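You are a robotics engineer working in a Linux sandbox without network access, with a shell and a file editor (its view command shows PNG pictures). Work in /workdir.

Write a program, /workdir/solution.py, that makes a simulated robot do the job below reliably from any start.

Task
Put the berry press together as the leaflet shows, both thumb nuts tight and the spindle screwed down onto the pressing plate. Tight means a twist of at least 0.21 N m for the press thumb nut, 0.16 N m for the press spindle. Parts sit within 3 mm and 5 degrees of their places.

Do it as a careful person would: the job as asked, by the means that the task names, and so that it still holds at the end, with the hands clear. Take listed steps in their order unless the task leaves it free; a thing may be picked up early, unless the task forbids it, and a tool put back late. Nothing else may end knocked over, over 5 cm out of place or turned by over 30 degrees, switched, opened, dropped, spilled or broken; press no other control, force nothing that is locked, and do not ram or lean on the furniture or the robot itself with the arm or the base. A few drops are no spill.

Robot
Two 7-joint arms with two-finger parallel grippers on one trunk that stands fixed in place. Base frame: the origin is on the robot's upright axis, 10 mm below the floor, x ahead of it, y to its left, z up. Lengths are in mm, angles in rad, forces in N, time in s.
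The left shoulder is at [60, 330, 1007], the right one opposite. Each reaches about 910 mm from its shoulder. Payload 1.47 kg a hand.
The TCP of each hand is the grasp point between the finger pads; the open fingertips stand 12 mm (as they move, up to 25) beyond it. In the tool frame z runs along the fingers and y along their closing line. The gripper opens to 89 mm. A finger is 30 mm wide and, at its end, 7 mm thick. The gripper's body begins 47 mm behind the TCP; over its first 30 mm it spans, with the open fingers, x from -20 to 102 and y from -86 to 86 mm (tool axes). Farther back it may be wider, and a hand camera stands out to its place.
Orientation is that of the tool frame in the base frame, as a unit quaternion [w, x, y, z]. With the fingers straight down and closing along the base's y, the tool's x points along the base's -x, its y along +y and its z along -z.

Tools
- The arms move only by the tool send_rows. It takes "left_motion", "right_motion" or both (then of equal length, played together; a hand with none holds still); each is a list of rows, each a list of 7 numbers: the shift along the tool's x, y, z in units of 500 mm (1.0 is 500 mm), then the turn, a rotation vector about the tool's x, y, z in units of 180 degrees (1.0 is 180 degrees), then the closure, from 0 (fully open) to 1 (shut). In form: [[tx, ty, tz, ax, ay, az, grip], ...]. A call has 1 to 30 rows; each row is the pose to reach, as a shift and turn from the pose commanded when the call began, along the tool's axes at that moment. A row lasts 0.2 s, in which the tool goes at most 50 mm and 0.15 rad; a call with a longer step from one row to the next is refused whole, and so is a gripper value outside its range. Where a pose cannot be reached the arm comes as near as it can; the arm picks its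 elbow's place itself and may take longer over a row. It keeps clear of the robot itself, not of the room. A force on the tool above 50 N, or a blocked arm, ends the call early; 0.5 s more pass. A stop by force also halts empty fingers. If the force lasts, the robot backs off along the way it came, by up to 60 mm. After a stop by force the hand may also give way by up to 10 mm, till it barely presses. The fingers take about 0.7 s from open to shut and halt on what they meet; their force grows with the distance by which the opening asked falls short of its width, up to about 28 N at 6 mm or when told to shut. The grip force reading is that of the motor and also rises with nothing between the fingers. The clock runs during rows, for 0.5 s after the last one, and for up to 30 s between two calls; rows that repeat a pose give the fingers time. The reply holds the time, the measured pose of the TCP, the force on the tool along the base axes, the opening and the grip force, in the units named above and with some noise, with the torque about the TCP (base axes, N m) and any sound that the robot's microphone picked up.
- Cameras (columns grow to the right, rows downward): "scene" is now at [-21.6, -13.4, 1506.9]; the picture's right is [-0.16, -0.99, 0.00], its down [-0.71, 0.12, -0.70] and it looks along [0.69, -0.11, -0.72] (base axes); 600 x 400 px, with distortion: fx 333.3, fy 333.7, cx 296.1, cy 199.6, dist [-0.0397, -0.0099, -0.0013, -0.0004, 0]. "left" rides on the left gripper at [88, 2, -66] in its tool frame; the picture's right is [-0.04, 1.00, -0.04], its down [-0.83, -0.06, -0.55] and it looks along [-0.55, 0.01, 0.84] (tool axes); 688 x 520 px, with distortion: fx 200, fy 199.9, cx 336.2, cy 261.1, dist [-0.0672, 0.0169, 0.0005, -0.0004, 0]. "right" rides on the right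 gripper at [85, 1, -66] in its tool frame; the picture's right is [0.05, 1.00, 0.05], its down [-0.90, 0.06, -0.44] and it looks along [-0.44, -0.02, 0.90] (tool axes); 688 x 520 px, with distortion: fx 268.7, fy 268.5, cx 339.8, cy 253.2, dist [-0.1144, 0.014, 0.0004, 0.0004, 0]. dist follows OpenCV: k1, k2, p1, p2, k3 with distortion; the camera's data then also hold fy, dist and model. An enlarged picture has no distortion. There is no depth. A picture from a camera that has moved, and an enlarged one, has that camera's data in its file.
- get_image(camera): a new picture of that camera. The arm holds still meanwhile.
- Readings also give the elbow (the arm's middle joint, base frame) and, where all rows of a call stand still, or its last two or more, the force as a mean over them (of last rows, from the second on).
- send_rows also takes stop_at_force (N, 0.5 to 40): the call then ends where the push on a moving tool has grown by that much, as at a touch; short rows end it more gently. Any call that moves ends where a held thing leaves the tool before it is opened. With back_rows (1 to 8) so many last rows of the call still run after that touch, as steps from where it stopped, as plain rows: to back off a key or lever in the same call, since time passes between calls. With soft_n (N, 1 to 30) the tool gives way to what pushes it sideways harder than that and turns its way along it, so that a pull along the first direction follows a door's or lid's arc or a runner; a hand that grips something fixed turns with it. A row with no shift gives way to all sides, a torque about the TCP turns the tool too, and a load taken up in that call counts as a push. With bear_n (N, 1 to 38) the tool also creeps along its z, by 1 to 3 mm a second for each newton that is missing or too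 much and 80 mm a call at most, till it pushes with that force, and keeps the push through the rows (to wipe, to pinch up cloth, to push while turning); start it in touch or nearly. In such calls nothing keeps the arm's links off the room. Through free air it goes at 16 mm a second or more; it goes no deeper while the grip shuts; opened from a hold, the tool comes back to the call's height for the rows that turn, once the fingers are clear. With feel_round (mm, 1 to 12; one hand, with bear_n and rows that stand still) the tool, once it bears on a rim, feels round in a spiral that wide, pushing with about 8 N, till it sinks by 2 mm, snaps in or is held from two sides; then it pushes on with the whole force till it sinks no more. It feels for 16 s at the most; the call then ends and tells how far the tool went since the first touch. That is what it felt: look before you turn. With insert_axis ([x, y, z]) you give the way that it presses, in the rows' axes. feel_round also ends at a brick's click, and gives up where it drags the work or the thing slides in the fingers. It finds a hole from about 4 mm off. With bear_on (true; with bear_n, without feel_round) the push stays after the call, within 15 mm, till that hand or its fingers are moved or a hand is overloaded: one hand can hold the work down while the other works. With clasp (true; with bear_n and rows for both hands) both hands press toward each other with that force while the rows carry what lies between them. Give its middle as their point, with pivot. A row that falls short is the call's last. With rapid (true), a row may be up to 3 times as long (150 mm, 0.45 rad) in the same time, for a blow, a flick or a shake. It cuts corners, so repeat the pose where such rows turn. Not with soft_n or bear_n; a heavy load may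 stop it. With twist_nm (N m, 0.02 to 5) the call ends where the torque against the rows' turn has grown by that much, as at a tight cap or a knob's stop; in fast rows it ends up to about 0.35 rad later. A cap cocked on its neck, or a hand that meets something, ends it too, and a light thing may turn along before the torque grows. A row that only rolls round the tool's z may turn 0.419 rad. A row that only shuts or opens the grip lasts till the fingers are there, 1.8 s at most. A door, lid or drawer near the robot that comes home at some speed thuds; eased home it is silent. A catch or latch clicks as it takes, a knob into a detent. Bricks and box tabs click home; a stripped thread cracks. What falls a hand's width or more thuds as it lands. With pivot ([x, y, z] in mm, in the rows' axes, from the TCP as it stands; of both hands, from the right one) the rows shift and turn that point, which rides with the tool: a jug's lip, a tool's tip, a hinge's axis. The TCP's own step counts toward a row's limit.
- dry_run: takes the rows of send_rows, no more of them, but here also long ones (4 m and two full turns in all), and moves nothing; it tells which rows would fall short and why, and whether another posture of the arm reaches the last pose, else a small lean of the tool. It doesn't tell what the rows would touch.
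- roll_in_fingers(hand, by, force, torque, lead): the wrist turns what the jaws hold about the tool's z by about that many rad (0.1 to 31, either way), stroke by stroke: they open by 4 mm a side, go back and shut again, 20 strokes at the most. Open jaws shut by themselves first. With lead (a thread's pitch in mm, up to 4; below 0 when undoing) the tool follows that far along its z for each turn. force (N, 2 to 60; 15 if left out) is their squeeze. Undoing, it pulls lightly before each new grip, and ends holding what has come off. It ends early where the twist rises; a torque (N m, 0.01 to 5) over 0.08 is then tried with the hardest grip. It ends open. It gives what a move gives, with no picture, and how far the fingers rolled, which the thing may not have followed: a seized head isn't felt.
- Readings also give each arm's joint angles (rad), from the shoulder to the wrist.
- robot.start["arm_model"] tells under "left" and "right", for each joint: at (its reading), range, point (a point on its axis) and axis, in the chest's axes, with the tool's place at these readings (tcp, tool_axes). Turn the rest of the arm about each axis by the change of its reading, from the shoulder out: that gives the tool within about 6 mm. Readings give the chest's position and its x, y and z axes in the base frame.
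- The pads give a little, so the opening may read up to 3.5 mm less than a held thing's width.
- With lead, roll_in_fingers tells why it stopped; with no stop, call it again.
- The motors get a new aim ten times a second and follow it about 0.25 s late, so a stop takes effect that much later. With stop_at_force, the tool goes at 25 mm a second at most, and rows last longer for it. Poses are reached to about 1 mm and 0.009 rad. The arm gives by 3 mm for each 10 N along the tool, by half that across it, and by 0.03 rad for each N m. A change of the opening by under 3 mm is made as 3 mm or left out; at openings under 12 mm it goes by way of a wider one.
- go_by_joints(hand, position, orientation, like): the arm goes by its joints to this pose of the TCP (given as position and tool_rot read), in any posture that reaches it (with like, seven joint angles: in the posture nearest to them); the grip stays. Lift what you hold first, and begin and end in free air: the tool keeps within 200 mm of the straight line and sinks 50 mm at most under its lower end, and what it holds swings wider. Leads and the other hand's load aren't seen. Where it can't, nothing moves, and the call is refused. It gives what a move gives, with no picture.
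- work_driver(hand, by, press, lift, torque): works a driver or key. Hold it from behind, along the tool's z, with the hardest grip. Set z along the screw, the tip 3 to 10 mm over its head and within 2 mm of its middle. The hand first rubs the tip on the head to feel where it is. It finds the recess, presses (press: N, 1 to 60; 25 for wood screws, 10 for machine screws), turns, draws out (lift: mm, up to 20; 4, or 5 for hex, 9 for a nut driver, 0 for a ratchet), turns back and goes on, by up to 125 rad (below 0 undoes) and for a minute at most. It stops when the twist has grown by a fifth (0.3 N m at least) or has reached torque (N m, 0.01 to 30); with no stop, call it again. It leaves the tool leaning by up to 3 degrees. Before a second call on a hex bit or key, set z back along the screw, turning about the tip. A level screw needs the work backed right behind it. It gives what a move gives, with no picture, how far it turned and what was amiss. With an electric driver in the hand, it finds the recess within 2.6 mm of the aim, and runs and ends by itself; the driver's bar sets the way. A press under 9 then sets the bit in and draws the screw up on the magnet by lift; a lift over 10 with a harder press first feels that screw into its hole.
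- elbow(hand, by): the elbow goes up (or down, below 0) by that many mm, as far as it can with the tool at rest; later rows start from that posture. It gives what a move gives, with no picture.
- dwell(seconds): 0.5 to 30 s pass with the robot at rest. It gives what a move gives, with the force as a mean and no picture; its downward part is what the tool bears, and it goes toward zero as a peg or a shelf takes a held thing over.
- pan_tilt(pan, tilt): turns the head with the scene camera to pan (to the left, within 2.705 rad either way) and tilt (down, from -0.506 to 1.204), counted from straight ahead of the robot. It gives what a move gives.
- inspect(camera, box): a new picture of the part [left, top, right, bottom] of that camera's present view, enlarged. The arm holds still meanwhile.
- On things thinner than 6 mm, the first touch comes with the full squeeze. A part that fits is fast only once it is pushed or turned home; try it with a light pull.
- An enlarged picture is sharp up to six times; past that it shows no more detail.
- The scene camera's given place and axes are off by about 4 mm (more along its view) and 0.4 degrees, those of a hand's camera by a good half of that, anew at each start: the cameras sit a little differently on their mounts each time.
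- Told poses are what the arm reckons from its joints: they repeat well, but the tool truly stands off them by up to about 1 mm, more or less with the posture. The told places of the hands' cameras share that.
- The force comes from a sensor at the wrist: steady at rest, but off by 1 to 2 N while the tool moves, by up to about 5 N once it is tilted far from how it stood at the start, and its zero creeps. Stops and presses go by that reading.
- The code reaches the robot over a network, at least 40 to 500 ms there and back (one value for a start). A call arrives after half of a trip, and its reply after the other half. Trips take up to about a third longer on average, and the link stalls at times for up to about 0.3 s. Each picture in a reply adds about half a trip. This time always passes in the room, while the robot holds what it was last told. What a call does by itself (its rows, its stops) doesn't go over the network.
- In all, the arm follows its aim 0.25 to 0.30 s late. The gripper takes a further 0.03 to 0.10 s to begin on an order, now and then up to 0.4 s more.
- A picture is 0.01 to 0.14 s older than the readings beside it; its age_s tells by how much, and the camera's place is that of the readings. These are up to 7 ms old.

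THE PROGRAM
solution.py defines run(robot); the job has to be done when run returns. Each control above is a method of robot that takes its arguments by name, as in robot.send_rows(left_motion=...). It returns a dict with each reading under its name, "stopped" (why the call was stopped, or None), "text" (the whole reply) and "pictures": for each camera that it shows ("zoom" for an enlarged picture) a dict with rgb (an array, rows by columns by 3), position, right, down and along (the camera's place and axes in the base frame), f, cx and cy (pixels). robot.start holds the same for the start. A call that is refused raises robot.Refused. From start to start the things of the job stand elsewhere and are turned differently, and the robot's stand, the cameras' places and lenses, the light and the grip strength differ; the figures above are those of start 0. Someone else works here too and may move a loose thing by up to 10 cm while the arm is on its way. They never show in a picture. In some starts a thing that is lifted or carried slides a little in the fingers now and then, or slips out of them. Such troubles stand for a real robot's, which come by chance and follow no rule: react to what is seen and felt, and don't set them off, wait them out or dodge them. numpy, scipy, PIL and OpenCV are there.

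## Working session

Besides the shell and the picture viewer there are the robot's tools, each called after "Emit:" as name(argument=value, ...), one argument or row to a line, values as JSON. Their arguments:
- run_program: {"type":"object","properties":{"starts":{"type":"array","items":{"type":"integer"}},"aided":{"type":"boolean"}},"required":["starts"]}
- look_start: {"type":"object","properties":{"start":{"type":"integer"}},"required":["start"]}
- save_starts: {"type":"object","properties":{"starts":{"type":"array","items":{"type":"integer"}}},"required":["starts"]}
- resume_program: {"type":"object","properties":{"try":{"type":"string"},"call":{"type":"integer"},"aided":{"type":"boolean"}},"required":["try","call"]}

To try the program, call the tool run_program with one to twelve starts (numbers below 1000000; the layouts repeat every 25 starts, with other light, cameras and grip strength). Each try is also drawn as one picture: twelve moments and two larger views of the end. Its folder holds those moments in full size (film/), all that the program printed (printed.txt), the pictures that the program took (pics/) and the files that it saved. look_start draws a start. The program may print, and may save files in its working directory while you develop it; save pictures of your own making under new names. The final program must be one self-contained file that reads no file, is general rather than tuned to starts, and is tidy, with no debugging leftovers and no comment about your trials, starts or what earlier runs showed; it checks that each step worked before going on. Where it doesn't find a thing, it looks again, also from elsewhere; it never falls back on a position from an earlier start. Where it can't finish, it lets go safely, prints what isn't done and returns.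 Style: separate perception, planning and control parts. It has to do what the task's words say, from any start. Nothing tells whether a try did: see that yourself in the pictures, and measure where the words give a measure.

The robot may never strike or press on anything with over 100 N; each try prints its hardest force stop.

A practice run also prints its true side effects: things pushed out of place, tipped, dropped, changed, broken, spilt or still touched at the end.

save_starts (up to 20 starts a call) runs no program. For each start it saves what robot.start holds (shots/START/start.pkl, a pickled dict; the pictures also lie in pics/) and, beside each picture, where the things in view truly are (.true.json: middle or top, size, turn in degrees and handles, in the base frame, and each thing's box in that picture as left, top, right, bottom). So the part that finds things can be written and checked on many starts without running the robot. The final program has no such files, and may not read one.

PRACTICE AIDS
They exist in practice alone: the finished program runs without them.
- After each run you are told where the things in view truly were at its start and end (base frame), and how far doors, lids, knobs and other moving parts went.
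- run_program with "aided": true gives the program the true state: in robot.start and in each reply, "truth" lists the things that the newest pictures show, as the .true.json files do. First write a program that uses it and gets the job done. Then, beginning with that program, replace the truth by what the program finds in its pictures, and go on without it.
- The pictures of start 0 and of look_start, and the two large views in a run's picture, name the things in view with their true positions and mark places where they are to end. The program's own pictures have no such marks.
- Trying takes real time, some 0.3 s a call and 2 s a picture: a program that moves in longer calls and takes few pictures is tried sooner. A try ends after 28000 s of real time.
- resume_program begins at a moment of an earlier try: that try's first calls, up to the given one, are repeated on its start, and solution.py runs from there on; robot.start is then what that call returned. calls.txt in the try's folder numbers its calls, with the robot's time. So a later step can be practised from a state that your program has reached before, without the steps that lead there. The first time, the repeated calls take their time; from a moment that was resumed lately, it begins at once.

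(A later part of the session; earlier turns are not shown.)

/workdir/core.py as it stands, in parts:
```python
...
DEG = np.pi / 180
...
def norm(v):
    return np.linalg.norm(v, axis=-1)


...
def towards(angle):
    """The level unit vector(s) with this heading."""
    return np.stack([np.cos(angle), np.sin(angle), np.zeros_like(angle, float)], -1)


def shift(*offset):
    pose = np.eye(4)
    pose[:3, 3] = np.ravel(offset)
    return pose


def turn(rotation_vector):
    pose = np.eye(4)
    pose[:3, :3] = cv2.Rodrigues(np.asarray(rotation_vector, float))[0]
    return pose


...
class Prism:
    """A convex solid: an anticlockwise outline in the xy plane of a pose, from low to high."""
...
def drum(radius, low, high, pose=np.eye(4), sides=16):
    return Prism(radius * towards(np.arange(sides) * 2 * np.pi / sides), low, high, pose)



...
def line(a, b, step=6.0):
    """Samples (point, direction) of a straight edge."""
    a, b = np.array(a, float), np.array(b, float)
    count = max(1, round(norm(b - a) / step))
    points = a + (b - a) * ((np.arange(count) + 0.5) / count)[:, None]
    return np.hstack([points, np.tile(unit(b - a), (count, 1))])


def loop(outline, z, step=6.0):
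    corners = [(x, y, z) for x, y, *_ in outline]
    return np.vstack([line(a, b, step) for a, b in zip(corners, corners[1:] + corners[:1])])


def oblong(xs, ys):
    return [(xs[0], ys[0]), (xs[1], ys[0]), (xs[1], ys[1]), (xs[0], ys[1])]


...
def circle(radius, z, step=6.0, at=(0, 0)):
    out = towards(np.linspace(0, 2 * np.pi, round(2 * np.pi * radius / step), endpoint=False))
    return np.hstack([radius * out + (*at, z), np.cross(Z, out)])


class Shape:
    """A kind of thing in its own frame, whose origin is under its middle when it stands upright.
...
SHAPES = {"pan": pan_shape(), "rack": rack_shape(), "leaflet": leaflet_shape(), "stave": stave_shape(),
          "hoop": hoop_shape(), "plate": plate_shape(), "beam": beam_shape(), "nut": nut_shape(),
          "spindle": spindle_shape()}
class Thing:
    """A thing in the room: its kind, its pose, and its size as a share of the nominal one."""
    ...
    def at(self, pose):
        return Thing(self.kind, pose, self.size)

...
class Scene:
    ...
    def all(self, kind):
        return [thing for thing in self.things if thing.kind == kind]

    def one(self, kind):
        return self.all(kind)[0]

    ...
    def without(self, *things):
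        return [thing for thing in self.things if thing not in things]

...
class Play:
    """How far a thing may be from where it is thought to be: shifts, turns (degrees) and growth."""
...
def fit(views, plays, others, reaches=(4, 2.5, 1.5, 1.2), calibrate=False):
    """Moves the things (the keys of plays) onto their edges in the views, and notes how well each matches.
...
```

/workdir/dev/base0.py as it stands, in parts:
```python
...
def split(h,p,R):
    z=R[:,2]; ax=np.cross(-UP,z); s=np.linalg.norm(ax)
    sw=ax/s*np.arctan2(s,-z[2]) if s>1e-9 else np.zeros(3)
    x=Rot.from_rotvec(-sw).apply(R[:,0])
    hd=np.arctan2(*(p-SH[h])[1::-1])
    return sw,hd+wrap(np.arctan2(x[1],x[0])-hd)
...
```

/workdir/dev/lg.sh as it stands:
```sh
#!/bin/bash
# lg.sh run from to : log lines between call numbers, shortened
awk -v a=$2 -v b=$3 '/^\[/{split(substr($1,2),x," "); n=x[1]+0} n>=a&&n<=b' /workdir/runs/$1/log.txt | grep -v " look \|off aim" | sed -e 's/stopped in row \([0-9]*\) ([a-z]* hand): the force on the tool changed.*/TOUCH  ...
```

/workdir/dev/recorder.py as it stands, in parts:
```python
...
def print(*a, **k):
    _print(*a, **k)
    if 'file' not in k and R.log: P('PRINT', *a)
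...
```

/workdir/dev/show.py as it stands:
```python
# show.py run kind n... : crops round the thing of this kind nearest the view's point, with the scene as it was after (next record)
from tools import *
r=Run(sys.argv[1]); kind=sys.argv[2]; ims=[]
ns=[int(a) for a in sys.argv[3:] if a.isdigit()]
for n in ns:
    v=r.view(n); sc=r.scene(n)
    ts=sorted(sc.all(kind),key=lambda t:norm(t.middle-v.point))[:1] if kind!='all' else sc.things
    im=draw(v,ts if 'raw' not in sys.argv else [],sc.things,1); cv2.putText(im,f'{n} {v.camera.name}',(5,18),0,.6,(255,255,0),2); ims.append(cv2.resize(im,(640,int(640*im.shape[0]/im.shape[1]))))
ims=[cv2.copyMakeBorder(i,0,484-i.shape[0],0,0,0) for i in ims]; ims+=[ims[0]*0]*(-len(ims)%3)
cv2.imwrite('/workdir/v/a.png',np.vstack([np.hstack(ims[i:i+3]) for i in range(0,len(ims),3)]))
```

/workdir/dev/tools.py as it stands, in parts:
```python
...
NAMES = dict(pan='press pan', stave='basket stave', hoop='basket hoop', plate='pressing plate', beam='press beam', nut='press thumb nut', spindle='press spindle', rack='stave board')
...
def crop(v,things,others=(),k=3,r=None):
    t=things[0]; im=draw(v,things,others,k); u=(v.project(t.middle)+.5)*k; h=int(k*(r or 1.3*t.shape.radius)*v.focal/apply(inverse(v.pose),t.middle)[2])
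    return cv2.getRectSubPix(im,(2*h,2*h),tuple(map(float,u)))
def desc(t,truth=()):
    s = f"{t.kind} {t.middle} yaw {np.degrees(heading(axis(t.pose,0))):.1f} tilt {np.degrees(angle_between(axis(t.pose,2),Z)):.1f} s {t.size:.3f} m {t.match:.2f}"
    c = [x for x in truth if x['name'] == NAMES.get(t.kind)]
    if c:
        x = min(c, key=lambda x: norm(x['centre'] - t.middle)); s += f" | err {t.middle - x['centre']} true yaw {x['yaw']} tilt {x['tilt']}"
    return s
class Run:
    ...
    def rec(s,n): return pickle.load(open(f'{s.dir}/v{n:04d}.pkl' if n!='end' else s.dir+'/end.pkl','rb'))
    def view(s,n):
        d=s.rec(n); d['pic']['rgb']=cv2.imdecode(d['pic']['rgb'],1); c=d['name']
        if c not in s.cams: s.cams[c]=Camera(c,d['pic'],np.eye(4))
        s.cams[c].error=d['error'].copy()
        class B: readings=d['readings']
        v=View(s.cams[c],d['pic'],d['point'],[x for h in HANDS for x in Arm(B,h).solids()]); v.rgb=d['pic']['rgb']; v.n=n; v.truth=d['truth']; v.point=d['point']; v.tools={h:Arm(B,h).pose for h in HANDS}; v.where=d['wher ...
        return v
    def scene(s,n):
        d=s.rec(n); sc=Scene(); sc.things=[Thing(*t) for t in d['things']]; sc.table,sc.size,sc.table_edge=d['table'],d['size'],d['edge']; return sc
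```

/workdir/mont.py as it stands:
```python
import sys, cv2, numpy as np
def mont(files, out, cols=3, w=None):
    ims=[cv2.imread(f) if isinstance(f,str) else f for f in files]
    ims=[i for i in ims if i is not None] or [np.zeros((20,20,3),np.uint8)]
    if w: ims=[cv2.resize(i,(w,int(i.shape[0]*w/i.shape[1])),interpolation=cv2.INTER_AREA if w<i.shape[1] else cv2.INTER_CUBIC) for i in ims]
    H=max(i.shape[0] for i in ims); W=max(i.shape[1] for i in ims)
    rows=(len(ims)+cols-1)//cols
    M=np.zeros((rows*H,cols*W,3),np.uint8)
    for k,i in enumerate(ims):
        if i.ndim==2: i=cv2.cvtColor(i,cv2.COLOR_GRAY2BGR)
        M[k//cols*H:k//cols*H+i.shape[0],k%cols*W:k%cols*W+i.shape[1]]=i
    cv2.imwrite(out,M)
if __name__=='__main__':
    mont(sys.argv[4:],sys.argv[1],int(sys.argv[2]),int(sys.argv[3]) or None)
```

```bash
cd /workdir; cat runs/021*/small.txt | sed 's/  */ /g'
```

```text
'start' [0. 0. 0.] [-0.2 1.1 -0.5] [-0.15 0.21 -0.05] [-0.058 0.14 0.344 1.644 -0.051 1.37 -0.005]
0 [ 0. -0. 0.] [-0.4 0.5 -0.7] [-0.13 0.1 -0.28] [-0.059 0.138 0.344 1.648 -0.049 1.368 -0.005]
0 [ 0. -0. 0.] [-0.4 0.5 -0.7] [-0.13 0.1 -0.28] [-0.059 0.138 0.344 1.648 -0.049 1.368 -0.005]
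0 [ 0. 0. -0.] [-0.3 0.5 -0.7] [-0.13 0.1 -0.28] [-0.059 0.138 0.344 1.648 -0.049 1.368 -0.005]
0.1 [-0.1 -0. 0. ] [-0.2 0.5 -0.7] [-0.13 0.1 -0.28] [-0.059 0.138 0.344 1.648 -0.049 1.368 -0.005]
0.1 [-0.1 -0. -0. ] [-0.2 0.6 -0.7] [-0.13 0.1 -0.28] [-0.059 0.138 0.344 1.648 -0.049 1.368 -0.005]
0.1 [-0.1 -0.1 -0. ] [-0. 0.6 -0.6] [-0.13 0.1 -0.28] [-0.059 0.138 0.344 1.648 -0.049 1.368 -0.005]
0.4 [ 0.1 0.4 -0. ] [-0.3 0.2 -0.6] [-0.13 0.1 -0.28] [-0.059 0.138 0.344 1.648 -0.049 1.368 -0.005]
0.4 [ 0.4 -0.2 0.1] [ 0.5 0.3 -0.6] [-0.13 0.1 -0.28] [-0.059 0.141 0.342 1.642 -0.049 1.368 -0.005]
0.4 [ 0.3 0. -0.3] [ 0. 0.3 -0.3] [-0.13 0.1 -0.28] [-0.059 0.141 0.342 1.644 -0.049 1.368 -0.005]
0.4 [-0.4 -0.2 0.1] [ 0.4 0.5 -0.4] [-0.13 0.1 -0.28] [-0.059 0.141 0.342 1.644 -0.049 1.368 -0.005]
0.4 [-0.4 -0.1 -0.1] [ 0.8 0.5 -0.3] [-0.13 0.1 -0.28] [-0.059 0.141 0.342 1.644 -0.049 1.368 -0.005]
0.4 [0.3 0.1 0.2] [ 0.5 0.4 -0.5] [-0.13 0.1 -0.28] [-0.059 0.141 0.342 1.644 -0.049 1.368 -0.005]
0.4 [-0.3 -0.1 0.3] [ 0.7 0.5 -0.9] [-0.13 0.1 -0.28] [-0.059 0.141 0.342 1.642 -0.049 1.368 -0.005]
0.4 [ 0.2 -0.2 0.2] [ 0.4 -0.4 -1. ] [-0.13 0.1 -0.28] [-0.061 0.138 0.342 1.646 -0.049 1.368 -0.007]
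1 [0.9 0.5 0.2] [-0.2 0.3 -1.3] [-0.13 0.1 -0.28] [-0.059 0.141 0.342 1.642 -0.049 1.368 -0.005]
1 [-0.1 0.6 0.8] [-0.2 -0.5 -0.9] [-0.13 0.1 -0.28] [-0.059 0.14 0.342 1.641 -0.049 1.372 -0.005]
1 [0.8 0.6 0.2] [ 0.4 -0.1 -0.5] [-0.13 0.1 -0.28] [-0.058 0.147 0.344 1.632 -0.051 1.375 -0.003]
1 [-0.9 -0. 0.5] [ 0.2 -0. -0.7] [-0.13 0.1 -0.28] [-0.058 0.143 0.344 1.635 -0.051 1.374 -0.003]
1 [-0.9 0.3 0.3] [ 0.1 0. -1.1] [-0.13 0.1 -0.28] [-0.058 0.14 0.344 1.639 -0.049 1.374 -0.002]
1 [ 0.5 -0.8 -0.4] [ 0.5 -0.1 -0.6] [-0.13 0.1 -0.28] [-0.058 0.141 0.342 1.637 -0.049 1.374 -0.005]
1 [-0.2 -0.5 0.8] [ 0.4 -0.7 -0.3] [-0.13 0.1 -0.28] [-0.059 0.14 0.342 1.635 -0.049 1.377 -0.007]
1 [-0.8 0.5 -0.4] [ 0.3 0.2 -0.6] [-0.13 0.1 -0.28] [-0.058 0.138 0.344 1.641 -0.049 1.375 -0.003]
3 [2.2 1.8 0.9] [-0.1 0.5 -1.2] [-0.15 0.21 -0.28] [-0.054 0.147 0.344 1.628 -0.051 1.379 0.002]
3 [-2.9 0.1 0.9] [ 0.3 -0.1 -0.6] [-0.13 0.1 -0.28] [-0.056 0.136 0.344 1.637 -0.047 1.379 0. ]
3 [ 1.4 -0.9 2.5] [-0.2 -0.3 -0.7] [-0.15 0.21 -0.28] [-0.058 0.14 0.342 1.627 -0.049 1.388 -0.003]
3 [-2.3 -1.1 1.6] [ 0.3 -0.3 -1.1] [-0.13 0.1 -0.28] [-0.058 0.133 0.342 1.63 -0.045 1.389 -0.005]
3 [0.1 3. 0.3] [-0.2 0. -0.2] [-0.13 0.1 -0.28] [-0.054 0.134 0.346 1.625 -0.047 1.393 0.002]
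3 [-1.4 -0.9 -2.5] [ 0.4 0.1 -1. ] [-0.13 0.1 -0.28] [-0.056 0.129 0.344 1.641 -0.045 1.382 0. ]
'dn' [-0. -0. -1.] [ 0.3 0.2 -1.2] [-0.13 0.1 -0.28] [-0.056 0.129 0.344 1.644 -0.045 1.379 0. ]
'dn' [-0. -0. -1.] [ 0.3 0.1 -1.2] [-0.15 0.21 -0.28] [-0.056 0.129 0.344 1.646 -0.045 1.377 0. ]
'dn' [-0. -0. -1.] [ 0.4 0.2 -0.7] [-0.13 0.1 -0.28] [-0.056 0.129 0.344 1.648 -0.045 1.374 0. ]
'dn' [-0. -0. -1.] [0.3 0.4 0. ] [-0.13 0.1 -0.28] [-0.056 0.129 0.344 1.649 -0.045 1.374 0. ]
'dn' [-0. -0. -1.] [ 0.2 0.3 -0.1] [-0.15 0.21 -0.28] [-0.056 0.129 0.344 1.653 -0.045 1.37 0. ]
'dn' [-0. -0. -1.] [ 0.3 0.4 -0.2] [-0.15 0.21 -0.28] [-0.056 0.129 0.344 1.656 -0.045 1.367 0. ]
'dn' [-0. -0. -1.] [ 0.2 0.3 -0.2] [-0.13 0.1 -0.28] [-0.056 0.129 0.344 1.658 -0.045 1.365 0. ]
'dn' [-0. -0. -1.] [ 0.3 0.2 -0.2] [-0.13 0.1 -0.28] [-0.056 0.129 0.344 1.662 -0.045 1.361 0. ]
'feel' [-0. -0. -2.] [ 0.2 0.2 -0.3] [-0.13 0.1 -0.28] [-0.056 0.129 0.344 1.667 -0.045 1.356 0. ]
'feel' [-0. -0. -2.] [ 0.2 0.3 -0.5] [-0.13 0.1 -0.28] [-0.056 0.129 0.342 1.674 -0.045 1.349 0. ]
'feel' [-0. -0. -2.] [ 0.3 0.5 -0.6] [-0.15 0.21 -0.28] [-0.056 0.129 0.342 1.679 -0.045 1.344 0. ]
'feel' [-0. -0. -2.] [ 0.2 0.5 -0.7] [-0.15 0.21 -0.28] [-0.056 0.129 0.342 1.684 -0.045 1.339 0. ]
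'feel' [-0. -0. -2.] [ 0.5 0.4 -0.5] [-0.15 0.21 -0.28] [-0.056 0.129 0.342 1.691 -0.045 1.332 0. ]
'feel' [-0. -0. -2.] [ 0.1 -0.6 -0.7] [-0.13 0.1 -0.28] [-0.056 0.127 0.34 1.698 -0.045 1.326 -0.002]
'x' [0.3 0. 0. ] [-0.3 -0.5 -0.7] [-0.13 0.1 -0.28] [-0.056 0.127 0.342 1.698 -0.045 1.326 -0.002]
'x' [0.3 0. 0. ] [ 0.8 0.4 -0.7] [-0.13 0.1 -0.28] [-0.054 0.133 0.342 1.693 -0.047 1.326 0. ]
'x' [0.3 0. 0. ] [ 0.5 0.3 -0.7] [-0.13 0.1 -0.28] [-0.054 0.133 0.342 1.693 -0.047 1.326 0. ]
'x' [0.3 0. 0. ] [ 0.2 0.3 -0.7] [-0.13 0.1 -0.28] [-0.054 0.133 0.342 1.693 -0.047 1.326 0. ]
'x' [0.3 0. 0. ] [ 0.9 0.1 -0.7] [-0.15 0.21 -0.28] [-0.054 0.136 0.342 1.689 -0.047 1.328 0. ]
'x' [0.3 0. 0. ] [ 0.6 0.1 -0.7] [-0.13 0.1 -0.28] [-0.054 0.136 0.342 1.689 -0.047 1.328 0. ]
'x' [0.3 0. 0. ] [ 0.3 0.1 -0.7] [-0.13 0.1 -0.28] [-0.054 0.136 0.342 1.689 -0.047 1.328 0. ]
'x' [0.3 0. 0. ] [ 0.9 -0.2 -0.6] [-0.13 0.1 -0.28] [-0.054 0.14 0.34 1.684 -0.049 1.328 0. ]
```

```bash
cd /workdir; grep -n "plan_move" runs/020_start5/log.txt | cut -c1-30 | tail -7 | tr '\n' ' '; dev/lg.sh 020_start5 325 560 170 | grep -v " s [a-z]* [0-9]* \[.*gap [0-9.]* $" | grep -v "\] fit" | sed 's/yaw [-0-9.]* //g; s/ s 0.9[0-9]*//'
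```

```text
480:[295 515s] plan_move 0.1s  516:[322 554s] plan_move 0.3s  554:[348 591s] plan_move 0.1s  595:[373 629s] plan_move 0.0s  630:[398 666s] plan_move 0.1s  687:[434 717s] plan_move 0.1s  762:[488 1153s] plan_move 0.1s  hoop [ 550.5 -628. 761.6] tilt 0.1 m 0.84 | err [-0.5 0. -0.4] true tilt 0
[331 570s] s right 9 {5} [518.3, -677.5, 782.9] F [0.1, -0.4, -0.2] gap 33.6 
 hoop [ 568.2 -194.5 894.8] tilt 0.4 m 0.82 | err [-0.8 -0.5 -1.2] true tilt 1
 pan [ 557.6 -187.9 849.3] tilt 0.0 m 0.75 | err [-0.4 -0.9 13.3] true tilt 0
[343 588s] s right 8 {6} [564.2, -252.9, 891.0] F [0.2, -0.3, -0.1] gap 18.1 TOUCH 8
 hoop [ 570.4 -193.9 868.8] tilt 0.1 m 0.85 | err [-0.6 0.1 -1.2] true tilt 0
 pan [ 557.6 -187.6 849.3] tilt 0.0 m 0.78 | err [-0.4 -0.6 13.3] true tilt 0
[348 591s] plan_move 0.1s plate [ 631.9 -511.5 798.7] tilt 0.4 m 0.83 | err [ 1.9 -1.5 -2.3] true tilt 0 -> right tilt 0 cost 0.00 goal [ 569.
 plate [ 630.1 -510.2 798.5] tilt 0.2 m 0.67 | err [ 0.1 -0.2 -2.5] true tilt 0
[356 604s] s right 9 {5} [630.2, -510.9, 844.9] F [0.0, -0.2, -0.4] gap 50.0 
 plate [ 567.9 -194.5 934.5] tilt 0.5 m 0.67 | err [-1.1 -0.5 -2.5] true tilt 0
 pan [ 557.6 -187.9 849.3] tilt 0.0 m 0.75 | err [-0.4 -0.9 13.3] true tilt 0
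[367 623s] s right 20 {5} [569.8, -194.3, 915.0] F [-0.2, -0.1, -1.8] gap 33.6 
[368 626s] s right 10 {5} [570.5, -194.5, 889.9] F [-0.4, -0.1, 0.1] gap 33.6 TOUCH 10
 plate [ 569.5 -194.7 843.4] tilt 0.1 m 0.74 | err [-0.5 -0.7 -2.6] true tilt 0
 pan [ 557.4 -187.8 849.3] tilt 0.0 m 0.74 | err [-0.6 -0.8 13.3] true tilt 0
[373 629s] plan_move 0.0s beam [ 447.8 -529. 774.6] tilt 0.2 m 0.92 | err [ 0.8 -1. -0.4] true tilt 0 -> right tilt 0 cost 0.13 goal [ 568.9 
 beam [ 446. -528.7 774.8] tilt 0.2 m 0.89 | err [-1. -0.7 -0.2] true tilt 0
[382 644s] s right 9 {5} [446.3, -528.6, 791.0] F [-0.1, -0.3, -0.3] gap 46.8 
 beam [ 569. -194.5 953. ] tilt 0.4 m 0.89 | err [-0. -1.5 -1. ] true tilt 0
 pan [ 557.7 -188.5 849.3] tilt 0.0 m 0.76 | err [-0.3 -1.5 13.3] true tilt 0
[393 663s] s right 14 {7} [569.2, -195.0, 928.6] F [-0.3, -0.2, -2.9] gap 30.4 TOUCH 14
 beam [ 569. -194.8 911.9] tilt 0.4 m 0.85 | err [-1. -0.8 -1.1] true tilt 0
 pan [ 557.6 -188.3 849.3] tilt 0.0 m 0.73 | err [-0.4 -1.3 13.3] true tilt 0
[398 666s] plan_move 0.1s nut [619.2 231.1 748.5] tilt 0.2 m 0.85 | err [ 0.2 -0.9 0.5] true tilt 0 -> left tilt 16 cost 1.93 goal [ 619.4 -109.
 nut [619.4 231.7 747.9] tilt 1.0 m 0.81 | err [ 0.4 -0.3 -0.1] true tilt 0
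[410 690s] s left 9 {5} [619.0, 233.3, 770.4] F [-0.3, 0.0, -0.3] gap 43.5 
 nut [ 619.4 -108.9 949.1] tilt 0.4 m 0.70 | err [-0.6 0.1 -0.9] true tilt 1
 pan [ 558. -187.8 849.3] tilt 0.0 m 0.71 | err [ 0. -0.8 13.3] true tilt 0
[421 706s] s left 5 {3} [618.9, -107.7, 962.0] F [-0.4, -0.2, -0.8] gap 26.5 TOUCH 4
 nut [ 621.6 -109.7 949.8] tilt 0.7 m 0.59 | err [-0.4 -0.7 -0.2] true tilt 4
 pan [ 558.1 -187.3 849.3] tilt 0.0 m 0.73 | err [ 0.1 -0.3 13.3] true tilt 0
[429 714s] s left 5 {3} [617.0, -106.3, 956.4] F [-0.5, -0.6, -0.3] gap 26.5 TOUCH 5
 nut [ 619.8 -108.4 933.5] tilt 0.6 m 0.73 | err [-0.2 -0.4 -0.5] true tilt 0
 pan [ 558.3 -187.3 849.3] tilt 0.0 m 0.62 | err [ 0.3 -0.3 13.3] true tilt 0
[434 717s] plan_move 0.1s nut [703.1 206. 748.9] tilt 0.2 m 0.83 | err [-0.9 -1. 0.9] true tilt 0 -> left tilt 24 cost 2.74 goal [ 519.3 -279.5 
 nut [704. 206. 747.9] tilt 0.5 m 0.79 | err [-0. -1. -0.1] true tilt 0
[442 732s] s left 9 {5} [703.1, 208.2, 771.8] F [0.0, -0.5, -0.6] gap 43.5 
 nut [ 519.8 -278.1 948.7] tilt 0.5 m 0.73 | err [-0.2 -0.1 -0.3] true tilt 0
 pan [ 558. -188. 849.3] tilt 0.0 m 0.68 | err [ 0. -1. 13.3] true tilt 0
[454 752s] s left 5 {3} [517.8, -278.8, 958.2] F [-0.3, -0.1, -0.1] gap 28.0 TOUCH 5
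 nut [ 518.9 -280.1 934.2] tilt 0.5 m 0.82 | err [-0.1 -0.1 0.2] true tilt 0
 pan [ 558. -187.8 849.3] tilt 0.0 m 0.73 | err [ 0. -0.8 13.3] true tilt 0
[467 777s] s right 7 {4} [619.2, -108.9, 953.0] F [0.0, -0.3, -0.4] gap 43.5 
[468 840s] roll_in_fingers right 0 {'by': 25, 'lead': 1.25, 'torque': 0.3} [620.3, -108.6, 950.5] F [0.0, -0.4, -0.6] gap 42.4 18.85 
[469 900s] roll_in_fingers right 0 {'by': 25, 'lead': 1.25, 'torque': 0.3} [620.2, -108.6, 947.8] F [0.1, -0.6, -0.4] gap 43.3 15.533 
[470 957s] roll_in_fingers right 0 {'by': 25, 'lead': 1.25, 'torque': 0.3} [620.0, -108.2, 946.7] F [0.1, -0.3, -0.6] gap 42.8 10.838 the twist at the wrist rose to the t
 nut [ 619.3 -107.9 925.3] tilt 0.6 m 0.75 | err [-0.7 0.1 -0.7] true tilt 0
 beam [ 569.2 -193.2 911.9] tilt 0.4 m 0.85 | err [-0.8 -0.2 -1.1] true tilt 0
[480 970s] s right 6 {4} [519.0, -280.5, 954.6] F [0.1, -0.4, -0.3] gap 42.8 
[481 1033s] roll_in_fingers right 0 {'by': 25, 'lead': 1.25, 'torque': 0.3} [520.3, -280.1, 950.7] F [0.0, -0.5, -0.3] gap 40.7 18.326 
[482 1093s] roll_in_fingers right 0 {'by': 25, 'lead': 1.25, 'torque': 0.3} [520.7, -280.6, 947.7] F [-0.2, -0.5, -0.5] gap 40.7 15.708 
[483 1150s] roll_in_fingers right 0 {'by': 25, 'lead': 1.25, 'torque': 0.3} [520.1, -280.6, 944.2] F [0.1, -0.4, -0.7] gap 40.5 11.118 the twist at the wrist rose to the 
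 nut [ 519.3 -280.3 925.4] tilt 0.3 m 0.79 | err [-0.7 -0.3 -0.6] true tilt 0
 beam [ 568.7 -193.7 911.9] tilt 0.4 m 0.86 | err [-0.3 0.3 -1.1] true tilt 0
[488 1153s] plan_move 0.1s spindle [826. 181.5 757.7] tilt 74.7 m 0.65 | err [-3. -0.5 1.7] true tilt 76 -> left tilt -52 cost 4.76 goal [ 568
 spindle [827.1 181.7 756.1] tilt 75.0 m 0.57 | err [-1.9 -0.3 0.1] true tilt 76
[499 1175s] s left 9 {5} [789.4, 178.3, 777.4] F [-0.4, -1.0, -0.6] gap 62.9 
 spindle [ 571.5 -193.9 977.6] tilt 0.4 m 0.51 | err [2.5 0.1 1.6] true tilt 1
 beam [ 571.4 -194.2 911.9] tilt 0.4 m 0.75 | err [ 2.4 -0.2 -1.1] true tilt 0
[511 1196s] s left 7 {3} [559.6, -194.7, 1004.9] F [-0.7, -1.1, -1.0] gap 44.0 TOUCH 5
[512 1197s] s left 4 {3} [559.6, -194.7, 1004.9] F [-0.5, -1.3, -0.4] gap 44.0 TOUCH 3
[513 1198s] s left 4 {3} [559.6, -194.7, 1004.9] F [-0.3, -1.5, -0.4] gap 44.0 TOUCH 3
 spindle [ 571.8 -193.2 975.4] tilt 1.3 m 0.35 | err [2.8 0.8 5.4] true tilt 0
 beam [ 571.2 -194.1 911.9] tilt 0.4 m 0.74 | err [ 2.2 -0.1 -1.1] true tilt 0
[521 1206s] s left 7 {3} [559.4, -194.7, 1005.0] F [-0.8, -0.2, -0.5] gap 44.0 TOUCH 5
[522 1208s] s left 4 {3} [559.4, -194.7, 1005.0] F [0.2, -0.7, -0.2] gap 44.0 TOUCH 2
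[523 1209s] s left 4 {3} [559.4, -194.7, 1005.0] F [0.2, -1.1, -0.4] gap 44.0 TOUCH 3
 spindle [ 570.8 -194.2 975.1] tilt 1.3 m 0.41 | err [ 1.8 -0.2 4.1] true tilt 0
 beam [ 571.3 -194. 912. ] tilt 0.4 m 0.74 | err [ 2.3 -0. -1. ] true tilt 0
[531 1217s] s left 7 {3} [560.2, -194.4, 1005.4] F [-4.2, 2.5, -1.2] gap 44.0 TOUCH 6
[532 1218s] s left 3 {3} [560.2, -194.4, 1005.4] F [-3.5, 1.2, -1.0] gap 44.0 TOUCH 3
[533 1220s] s left 3 {3} [560.2, -194.4, 1005.4] F [-3.4, 1.1, -1.0] gap 44.0 TOUCH 2
 spindle [ 571.4 -193.8 960.4] tilt 0.9 m 0.41 | err [2.4 0.2 4.4] true tilt 0
 beam [ 571.4 -194.1 912. ] tilt 0.4 m 0.78 | err [ 2.4 -0.1 -1. ] true tilt 0
[547 1247s] s right 7 {4} [571.2, -192.5, 1006.8] F [-0.1, -0.2, -0.4] gap 62.9 
[548 1311s] roll_in_fingers right 0 {'by': 25, 'lead': 3.5, 'torque': 0.24} [568.1, -193.8, 996.4] F [-0.2, -0.3, -0.5] gap 67.6 18.326 
[549 1370s] roll_in_fingers right 0 {'by': 25, 'lead': 3.5, 'torque': 0.24} [569.2, -193.8, 991.0] F [-0.4, -0.2, -0.4] gap 67.2 9.861 the twist at the wrist rose to the 
 spindle [ 570.4 -193.8 943. ] tilt 1.5 m 0.43 | err [1.4 0.2 4. ] true tilt 0
 beam [ 569.3 -194.4 912. ] tilt 0.4 m 0.80 | err [ 0.3 -0.4 -1. ] true tilt 0
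[558 1382s] END [('s pan', [558.0, -188.0, 836.0], -120.0, 0), ('stave', [604.0, -239.0, 828.0], 38.0, 0), ('stave', [562.0, -251.0, 828.0], -8.0, 0), ('stave', [535.0, -
[558 1382s] PRINT real 1841s cpu 45s
```

```bash
cd /workdir/dev; python3 - <<'EOF'
from tools import *
r=Run('020_start5'); print(r.ns[-12:])
d=r.rec(r.ns[-1])
for t in d['truth']:
    if 'nut' in t['name'] or 'spindle' in t['name'] or 'plate' in t['name']: print(t)
EOF
python3 show.py 020_start5 spindle 536 537 538 553 554 555 raw
```

```text
[516, 517, 525, 526, 527, 536, 537, 538, 552, 553, 554, 558]
{'name': 'pressing plate', 'centre': [570.0, -194.0, 846.0], 'size': [98.0, 98.0, 95.0], 'yaw': -87.0, 'tilt': 0, 'foot_top_z': [798.0, 893.0]}
{'name': 'press thumb nut', 'centre': [520.0, -280.0, 926.0], 'size': [28.0, 28.0, 15.0], 'yaw': 106.0, 'tilt': 0, 'foot_top_z': [918.0, 933.0]}
{'name': 'press thumb nut', 'centre': [619.0, -108.0, 926.0], 'size': [28.0, 28.0, 15.0], 'yaw': -74.0, 'tilt': 0, 'foot_top_z': [918.0, 933.0]}
{'name': 'press spindle', 'centre': [569.0, -194.0, 939.0], 'size': [45.0, 45.0, 90.0], 'yaw': 28.0, 'tilt': 0, 'foot_top_z': [894.0, 984.0]}Traceback (most recent call last):
  File "/workdir/dev/show.py", line 6, in <module>
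    v=r.view(n); sc=r.scene(n)
  File "/workdir/dev/tools.py", line 31, in view
    d=s.rec(n); d['pic']['rgb']=cv2.imdecode(d['pic']['rgb'],1); c=d['name']
  File "/workdir/dev/tools.py", line 29, in rec
    def rec(s,n): return pickle.load(open(f'{s.dir}/v{n:04d}.pkl' if n!='end' else s.dir+'/end.pkl','rb'))
                                     ~~~~^^^^^^^^^^^^^^^^^^^^^^^^^^^^^^^^^^^^^^^^^^^^^^^^^^^^^^^^^^^^^^^^
FileNotFoundError: [Errno 2] No such file or directory: '/workdir/runs/020_start5/v0555.pkl'
```

View /workdir/v/a.png

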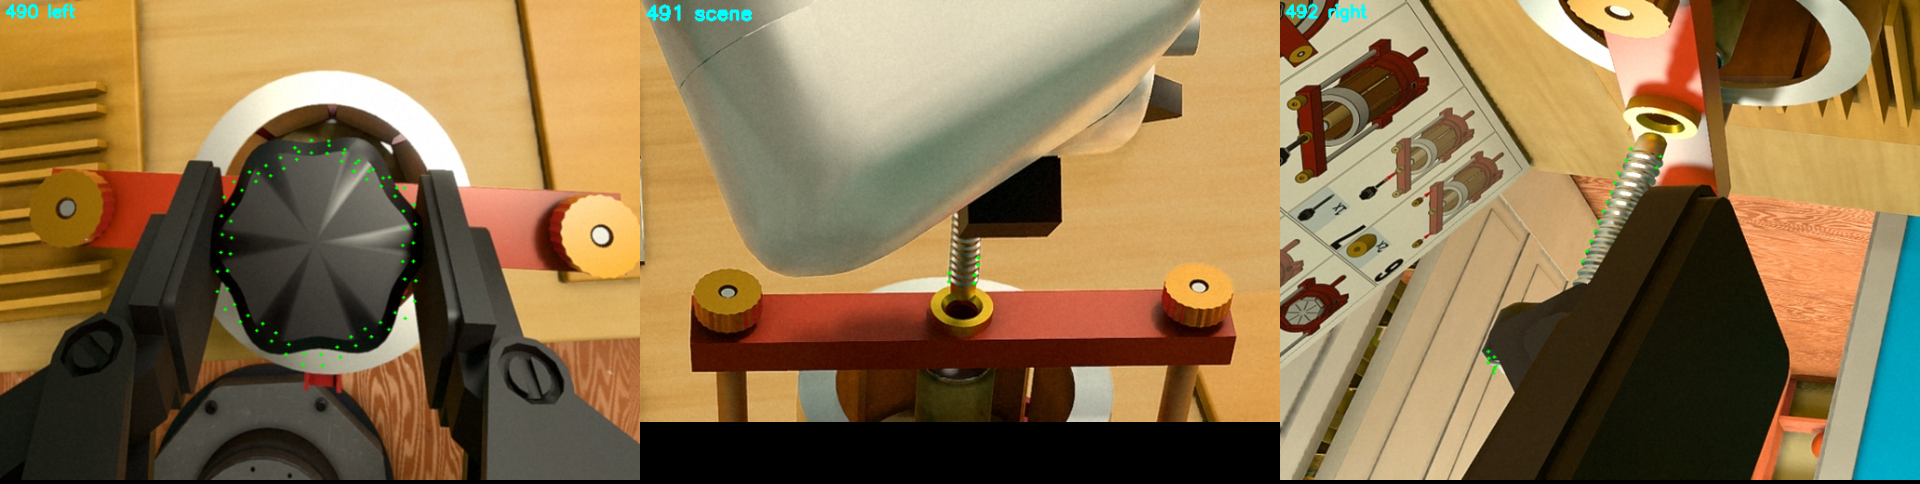

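```bash
cd /workdir/dev; cat >> tools.py <<'EOF'
import os
if os.path.exists('/workdir/v/a.png'): os.remove('/workdir/v/a.png')
def sheet(ims,cols=3,w=600,out='/workdir/v/a.png'):
    ims=[cv2.resize(i,(w,int(w*i.shape[0]/i.shape[1])),interpolation=cv2.INTER_AREA) for i in ims]; h=max(i.shape[0] for i in ims)
    ims=[cv2.copyMakeBorder(i,0,h-i.shape[0],0,0,0) for i in ims]; ims+=[ims[0]*0]*(-len(ims)%cols)
    cv2.imwrite(out,np.vstack([np.hstack(ims[i:i+cols]) for i in range(0,len(ims),cols)]))
def true_of(v,kind,near=None):
    c=[x for x in v.truth if x['name']==NAMES[kind]]; return min(c,key=lambda x:norm(x['centre']-(v.point if near is None else near)))
EOF
python3 - <<'EOF'
from tools import *
r=Run('020_start5'); ims=[]
for n in (536,537,538,552,553,558):
    v=r.view(n); sc=r.scene(n); t=true_of(v,'spindle'); print(t)
    s=Thing('spindle',shift(np.array(t['centre'])-(0,0,1+47.5*sc.size))@turn((t['yaw'])*DEG*Z),sc.size)
    v.rgb=(255*(v.rgb/255.)**.6).astype(np.uint8); v.robot_parts=[]
    ims.append(crop(v,[s],[sc.one('beam')],3,42))
sheet(ims)
EOF
```

```text
{'name': 'press spindle', 'centre': [569.0, -194.0, 956.0], 'size': [45.0, 45.0, 90.0], 'yaw': -161.0, 'tilt': 0, 'foot_top_z': [911.0, 1001.0]}
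{'name': 'press spindle', 'centre': [569.0, -194.0, 956.0], 'size': [45.0, 45.0, 90.0], 'yaw': -161.0, 'tilt': 0, 'foot_top_z': [911.0, 1001.0]}
{'name': 'press spindle', 'centre': [569.0, -194.0, 956.0], 'size': [45.0, 45.0, 90.0], 'yaw': -161.0, 'tilt': 0, 'foot_top_z': [911.0, 1001.0]}
{'name': 'press spindle', 'centre': [569.0, -194.0, 939.0], 'size': [45.0, 45.0, 90.0], 'yaw': 28.0, 'tilt': 0, 'foot_top_z': [894.0, 984.0]}
{'name': 'press spindle', 'centre': [569.0, -194.0, 939.0], 'size': [45.0, 45.0, 90.0], 'yaw': 28.0, 'tilt': 0, 'foot_top_z': [894.0, 984.0]}
{'name': 'press spindle', 'centre': [569.0, -194.0, 939.0], 'size': [45.0, 45.0, 90.0], 'yaw': 28.0, 'tilt': 0, 'foot_top_z': [894.0, 984.0]}
```

View /workdir/v/a.png

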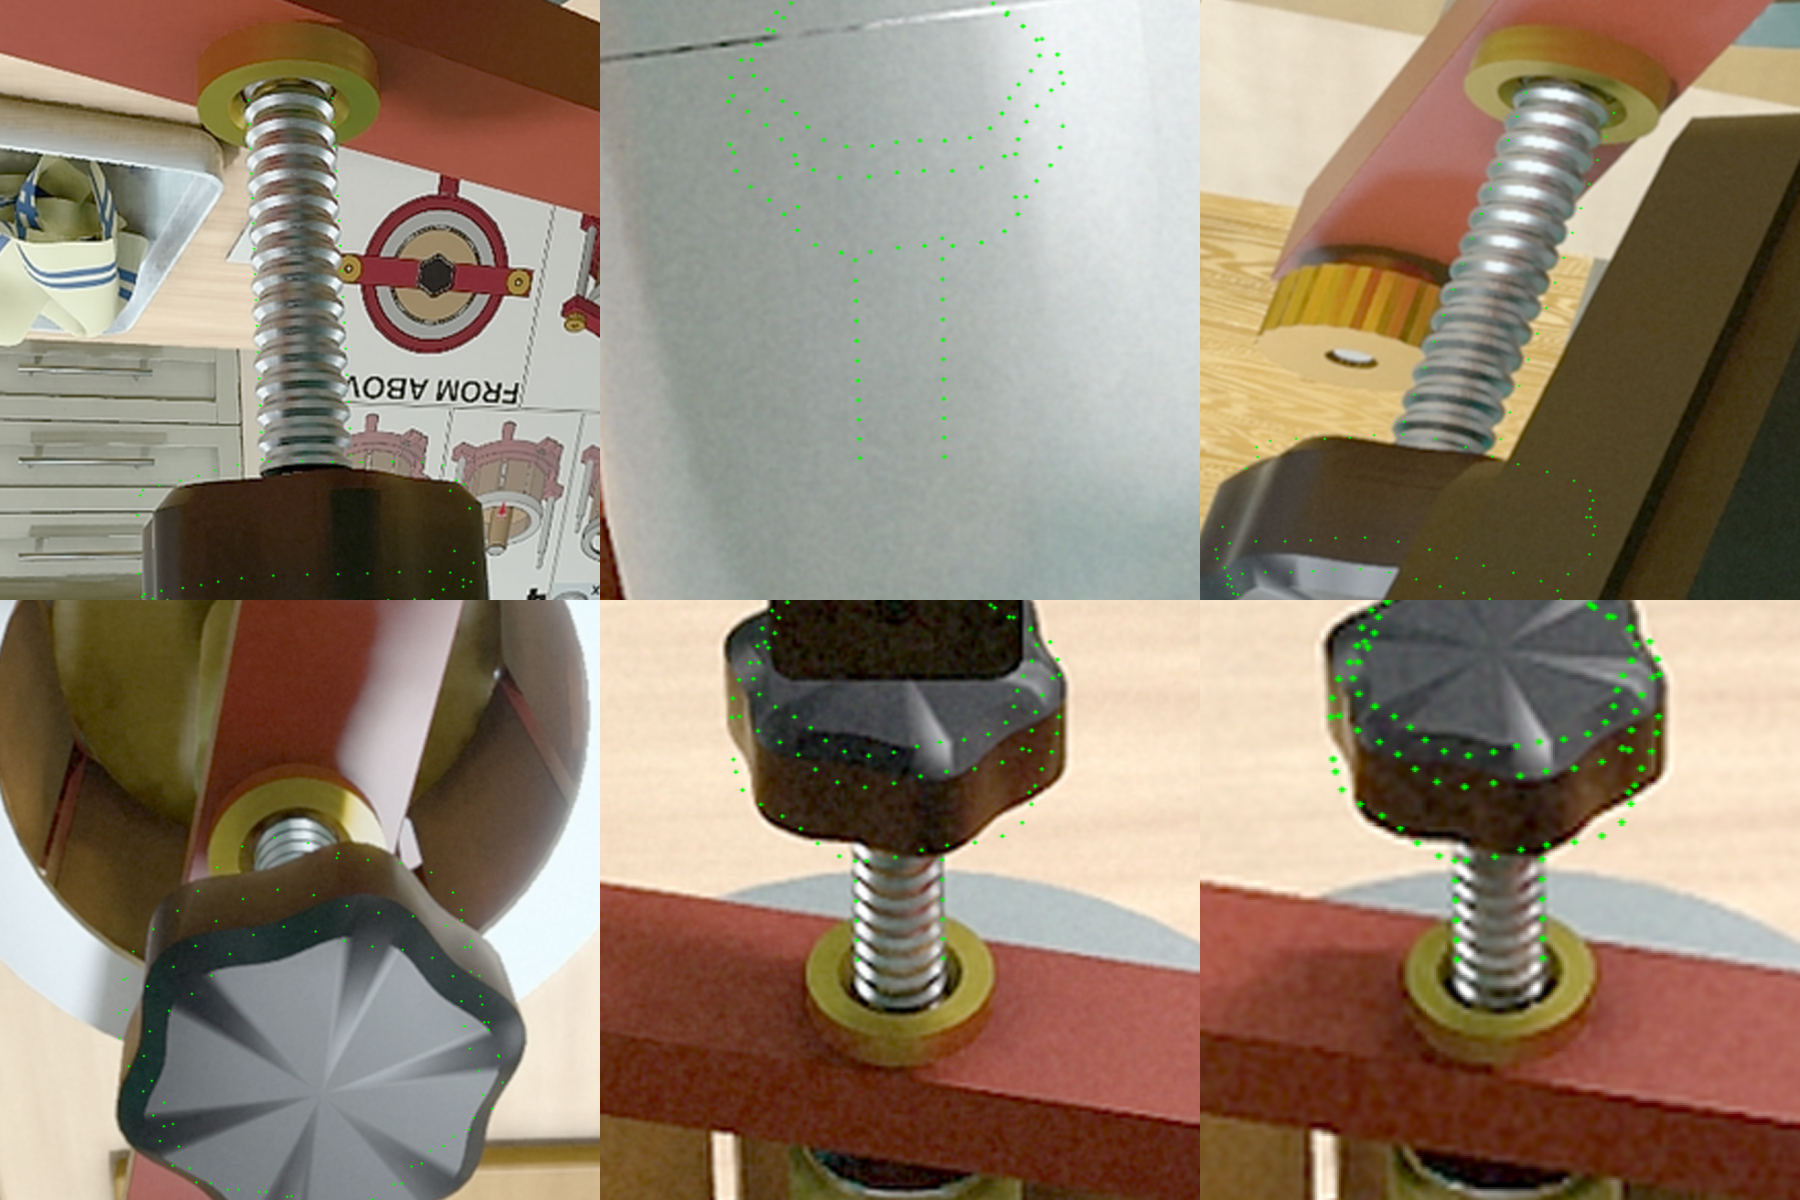

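```bash
cd /workdir/dev; cat > m7.py <<'EOF'
from tools import *
import itertools
from scipy.optimize import minimize
def shape(z1,z2,z3,k0,k3,rm,amp,rs):
    angles = np.linspace(0, 2 * np.pi, 36, endpoint=False)
    lobes = (rm + amp * np.cos(6 * angles))[:, None] * towards(angles)
    edges = [loop(k0*lobes, 75), loop(lobes, z1), loop(lobes, z2), loop(k3 * lobes, z3), circle(4.5, 0.5, 3)]
    rods = [(0, 0, rs, 14, 70, 15), (0, 0, 5.6, 3, 8, 2)] + [(x, y, 7, 80, 89, 2) for x, y, _ in (rm+amp-7) * towards(angles[::6])]
    knob = Prism((rm+amp) * towards(angles[::6]), z1, z2)
    return Shape(edges, rods, [drum(5.6, 0, 75), knob, Prism(.86*(rm+amp) * towards(angles[::6]), 75, z3)],8)
sets=[]
r=Run('020_start5')
for ns in ((536,538),(552,553,554,558)):
    vs=[r.view(n) for n in ns]; sc=r.scene(ns[0]); t=true_of(vs[0],'spindle')
    sets.append((vs,shift(np.array(t['centre'])-(0,0,1+47.5*sc.size))@turn((t['yaw']+30)*DEG*Z),sc))
def score(p,show=False):
    SHAPES['spindle']=shape(*p); tot=0; ims=[]
    for vs,T,sc in sets:
        s=Thing('spindle',T,sc.size); b=sc.one('beam').at(sc.one('beam').pose)
        fit(vs,{s:Play(2,(1,1,5)),b:Play((2,2,.1),.3)},[],(3,2,1.2,.8,.6)); tot+=s.match
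        if show: print(desc(s,vs[0].truth),desc(b,vs[0].truth)); ims+=[crop(v,[s],[b],3,50) for v in vs]
    if show: sheet(ims)
    return tot
p=np.array([77.5,92,95,.87,.87,22.45,1.55,6.4]); st=np.array([.7,.7,.7,.015,.015,.2,.15,.25]); best=score(p)
for it in range(2):
    for k in range(8):
        for sg in (1,-1):
            while True:
                q=p.copy(); q[k]+=sg*st[k]; s=score(q)
                if s<=best: break
                p,best=q,s
    print(np.round(p,3).tolist(),best)
score(p,True)
EOF
python3 m7.py
```

```text
[76.8, 92.0, 95.7, 0.885, 0.87, 23.45, 1.7, 6.65] 1.301753832655053
[77.5, 92.0, 95.0, 0.9, 0.855, 23.45, 1.7, 6.65] 1.4426315297207113
spindle [ 570.3 -193.9  955.2] yaw -131.1 tilt 0.2 s 0.946 m 0.70 | err [ 1.3  0.1 -0.8] true yaw -161.0 tilt 0 beam [ 570.4 -194.   912. ] yaw -29.6 tilt 0.3 s 0.946 m 0.64 | err [ 1.4  0.  -1. ] true yaw -119.0 tilt 0
spindle [ 569.1 -194.4  938. ] yaw 57.8 tilt 0.1 s 0.946 m 0.75 | err [ 0.1 -0.4 -1. ] true yaw 28.0 tilt 0 beam [ 569.1 -194.3  912. ] yaw -29.7 tilt 0.3 s 0.946 m 0.71 | err [ 0.1 -0.3 -1. ] true yaw -120.0 tilt 0
```

```bash
cd /workdir; python3 - <<'EOF'
import json,glob
for s in range(12):
    T={}
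    for f in glob.glob(f'shots/{s}/**/*.true.json',recursive=True):
        d=json.load(open(f)); d=d['things'] if isinstance(d,dict) else d
        for t in d: T[(t['name'],tuple(t.get('centre',t.get('top',()))))]=t
    print(s,[(k[0].split()[-1],t.get('tilt'),[int(x) for x in k[1][:2]]) for k,t in T.items() if t.get('tilt') or 'nut' in k[0] or 'spindle' in k[0] or 'pan' in k[0]])
EOF
cd dev; cat > m8.py <<'EOF'
from tools import *
def shape(hw,ht,cw,ct,cz,L,ring):
    section = oblong((-hw, hw), (-ht, ht))
    edges = [loop(oblong((-cw, cw), (-ct, ct)), z, 2.6) for z in (0, L)]
    if ring>0: edges += [loop(section, z, 5) for z in (cz, L-cz)]
    edges += [line((x, y, 5), (x, y, L - 5), 9) for x, y in section]
    return Shape(edges, [], [Prism(section, cz, L - cz), Prism(oblong((-cw, cw), (-ct, ct)), 0, L)])
sets=[]
for name in ('020_start5','020_start3','020_start10'):
    r=Run(name); ns=[n for n in r.ns if n<290 and r.rec(n)['where'].endswith('watch')]
    for i in (0,3,6,27,30,33):
        vs=[r.view(n) for n in ns[i:i+3]]; sc=r.scene(ns[i]); vs[0].sway=.3; vs[2].sway=1.5
        t=min(sc.all('stave'),key=lambda t:norm(t.middle-vs[0].point)); sets.append((vs,t,sc))
def score(p,show=False,ring=0):
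    SHAPES['stave']=shape(*p,ring); tot=0; ims=[]
    for vs,t,sc in sets:
        s=Thing('stave',t.pose,t.size); fit(vs,{s:Play(2,1.5)},sc.without(t),(3,2,1.2,.8,.6)); tot+=s.match
        if show: ims+=[crop(vs[0],[s],sc.without(t),2,45)]
    if show: sheet(ims[::3])
    return tot/len(sets)
p=np.array([20,5,19.9,4,3,100.]); st=np.array([.25,.25,.3,.3,0,.5]); best=score(p); print(best)
for it in range(2):
    for k in (0,1,2,3,5):
        for sg in (1,-1):
            while True:
                q=p.copy(); q[k]+=sg*st[k]; s=score(q)
                if s<=best: break
                p,best=q,s
    print(np.round(p,3).tolist(),best)
score(p,True)
EOF
python3 m8.py
```

```text
0 [('pan', 0, [842, -128]), ('nut', 0, [591, 275]), ('nut', 0, [597, 335]), ('spindle', 66, [656, 309])]
1 [('pan', 0, [880, -122]), ('nut', 0, [632, 365]), ('nut', 0, [626, 265]), ('spindle', 86, [766, 300])]
2 [('pan', 0, [776, -61]), ('nut', 0, [730, 348]), ('nut', 0, [562, 368]), ('spindle', 76, [668, 395])]
3 [('pan', 0, [738, -233]), ('nut', 0, [577, 251]), ('nut', 0, [642, 243]), ('spindle', 67, [535, 163])]
4 [('pan', 0, [759, -95]), ('nut', 0, [604, 265]), ('nut', 0, [626, 345]), ('spindle', 76, [533, 383])]
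5 [('pan', 0, [756, -295]), ('nut', 0, [704, 207]), ('nut', 0, [619, 232]), ('spindle', 76, [829, 182])]
6 [('pan', 0, [822, -138]), ('nut', 0, [678, 305]), ('nut', 0, [721, 252]), ('spindle', 67, [585, 281])]
7 [('pan', 0, [843, -185]), ('nut', 0, [706, 305]), ('nut', 0, [613, 211]), ('spindle', 76, [577, 304])]
8 [('pan', 0, [793, -232]), ('nut', 0, [647, 145]), ('nut', 0, [551, 236]), ('spindle', 66, [537, 174])]
9 [('pan', 0, [815, -90]), ('nut', 0, [638, 367]), ('nut', 0, [779, 367]), ('spindle', 0, [744, 275])]
10 [('pan', 0, [781, -39]), ('beam', 3, [589, -349]), ('nut', 0, [537, 384]), ('nut', 25, [520, 305]), ('spindle', 76, [689, 427])]
11 [('pan', 0, [809, -279]), ('beam', 4, [493, -557]), ('nut', 0, [658, 88]), ('nut', 0, [571, 179]), ('spindle', 76, [642, 230])]
0.6288053955903824
[20.0, 4.75, 19.9, 4.0, 3.0, 99.0] 0.6303888881046386
[20.0, 5.0, 19.9, 4.9, 3.0, 99.5] 0.6880562253786816
```

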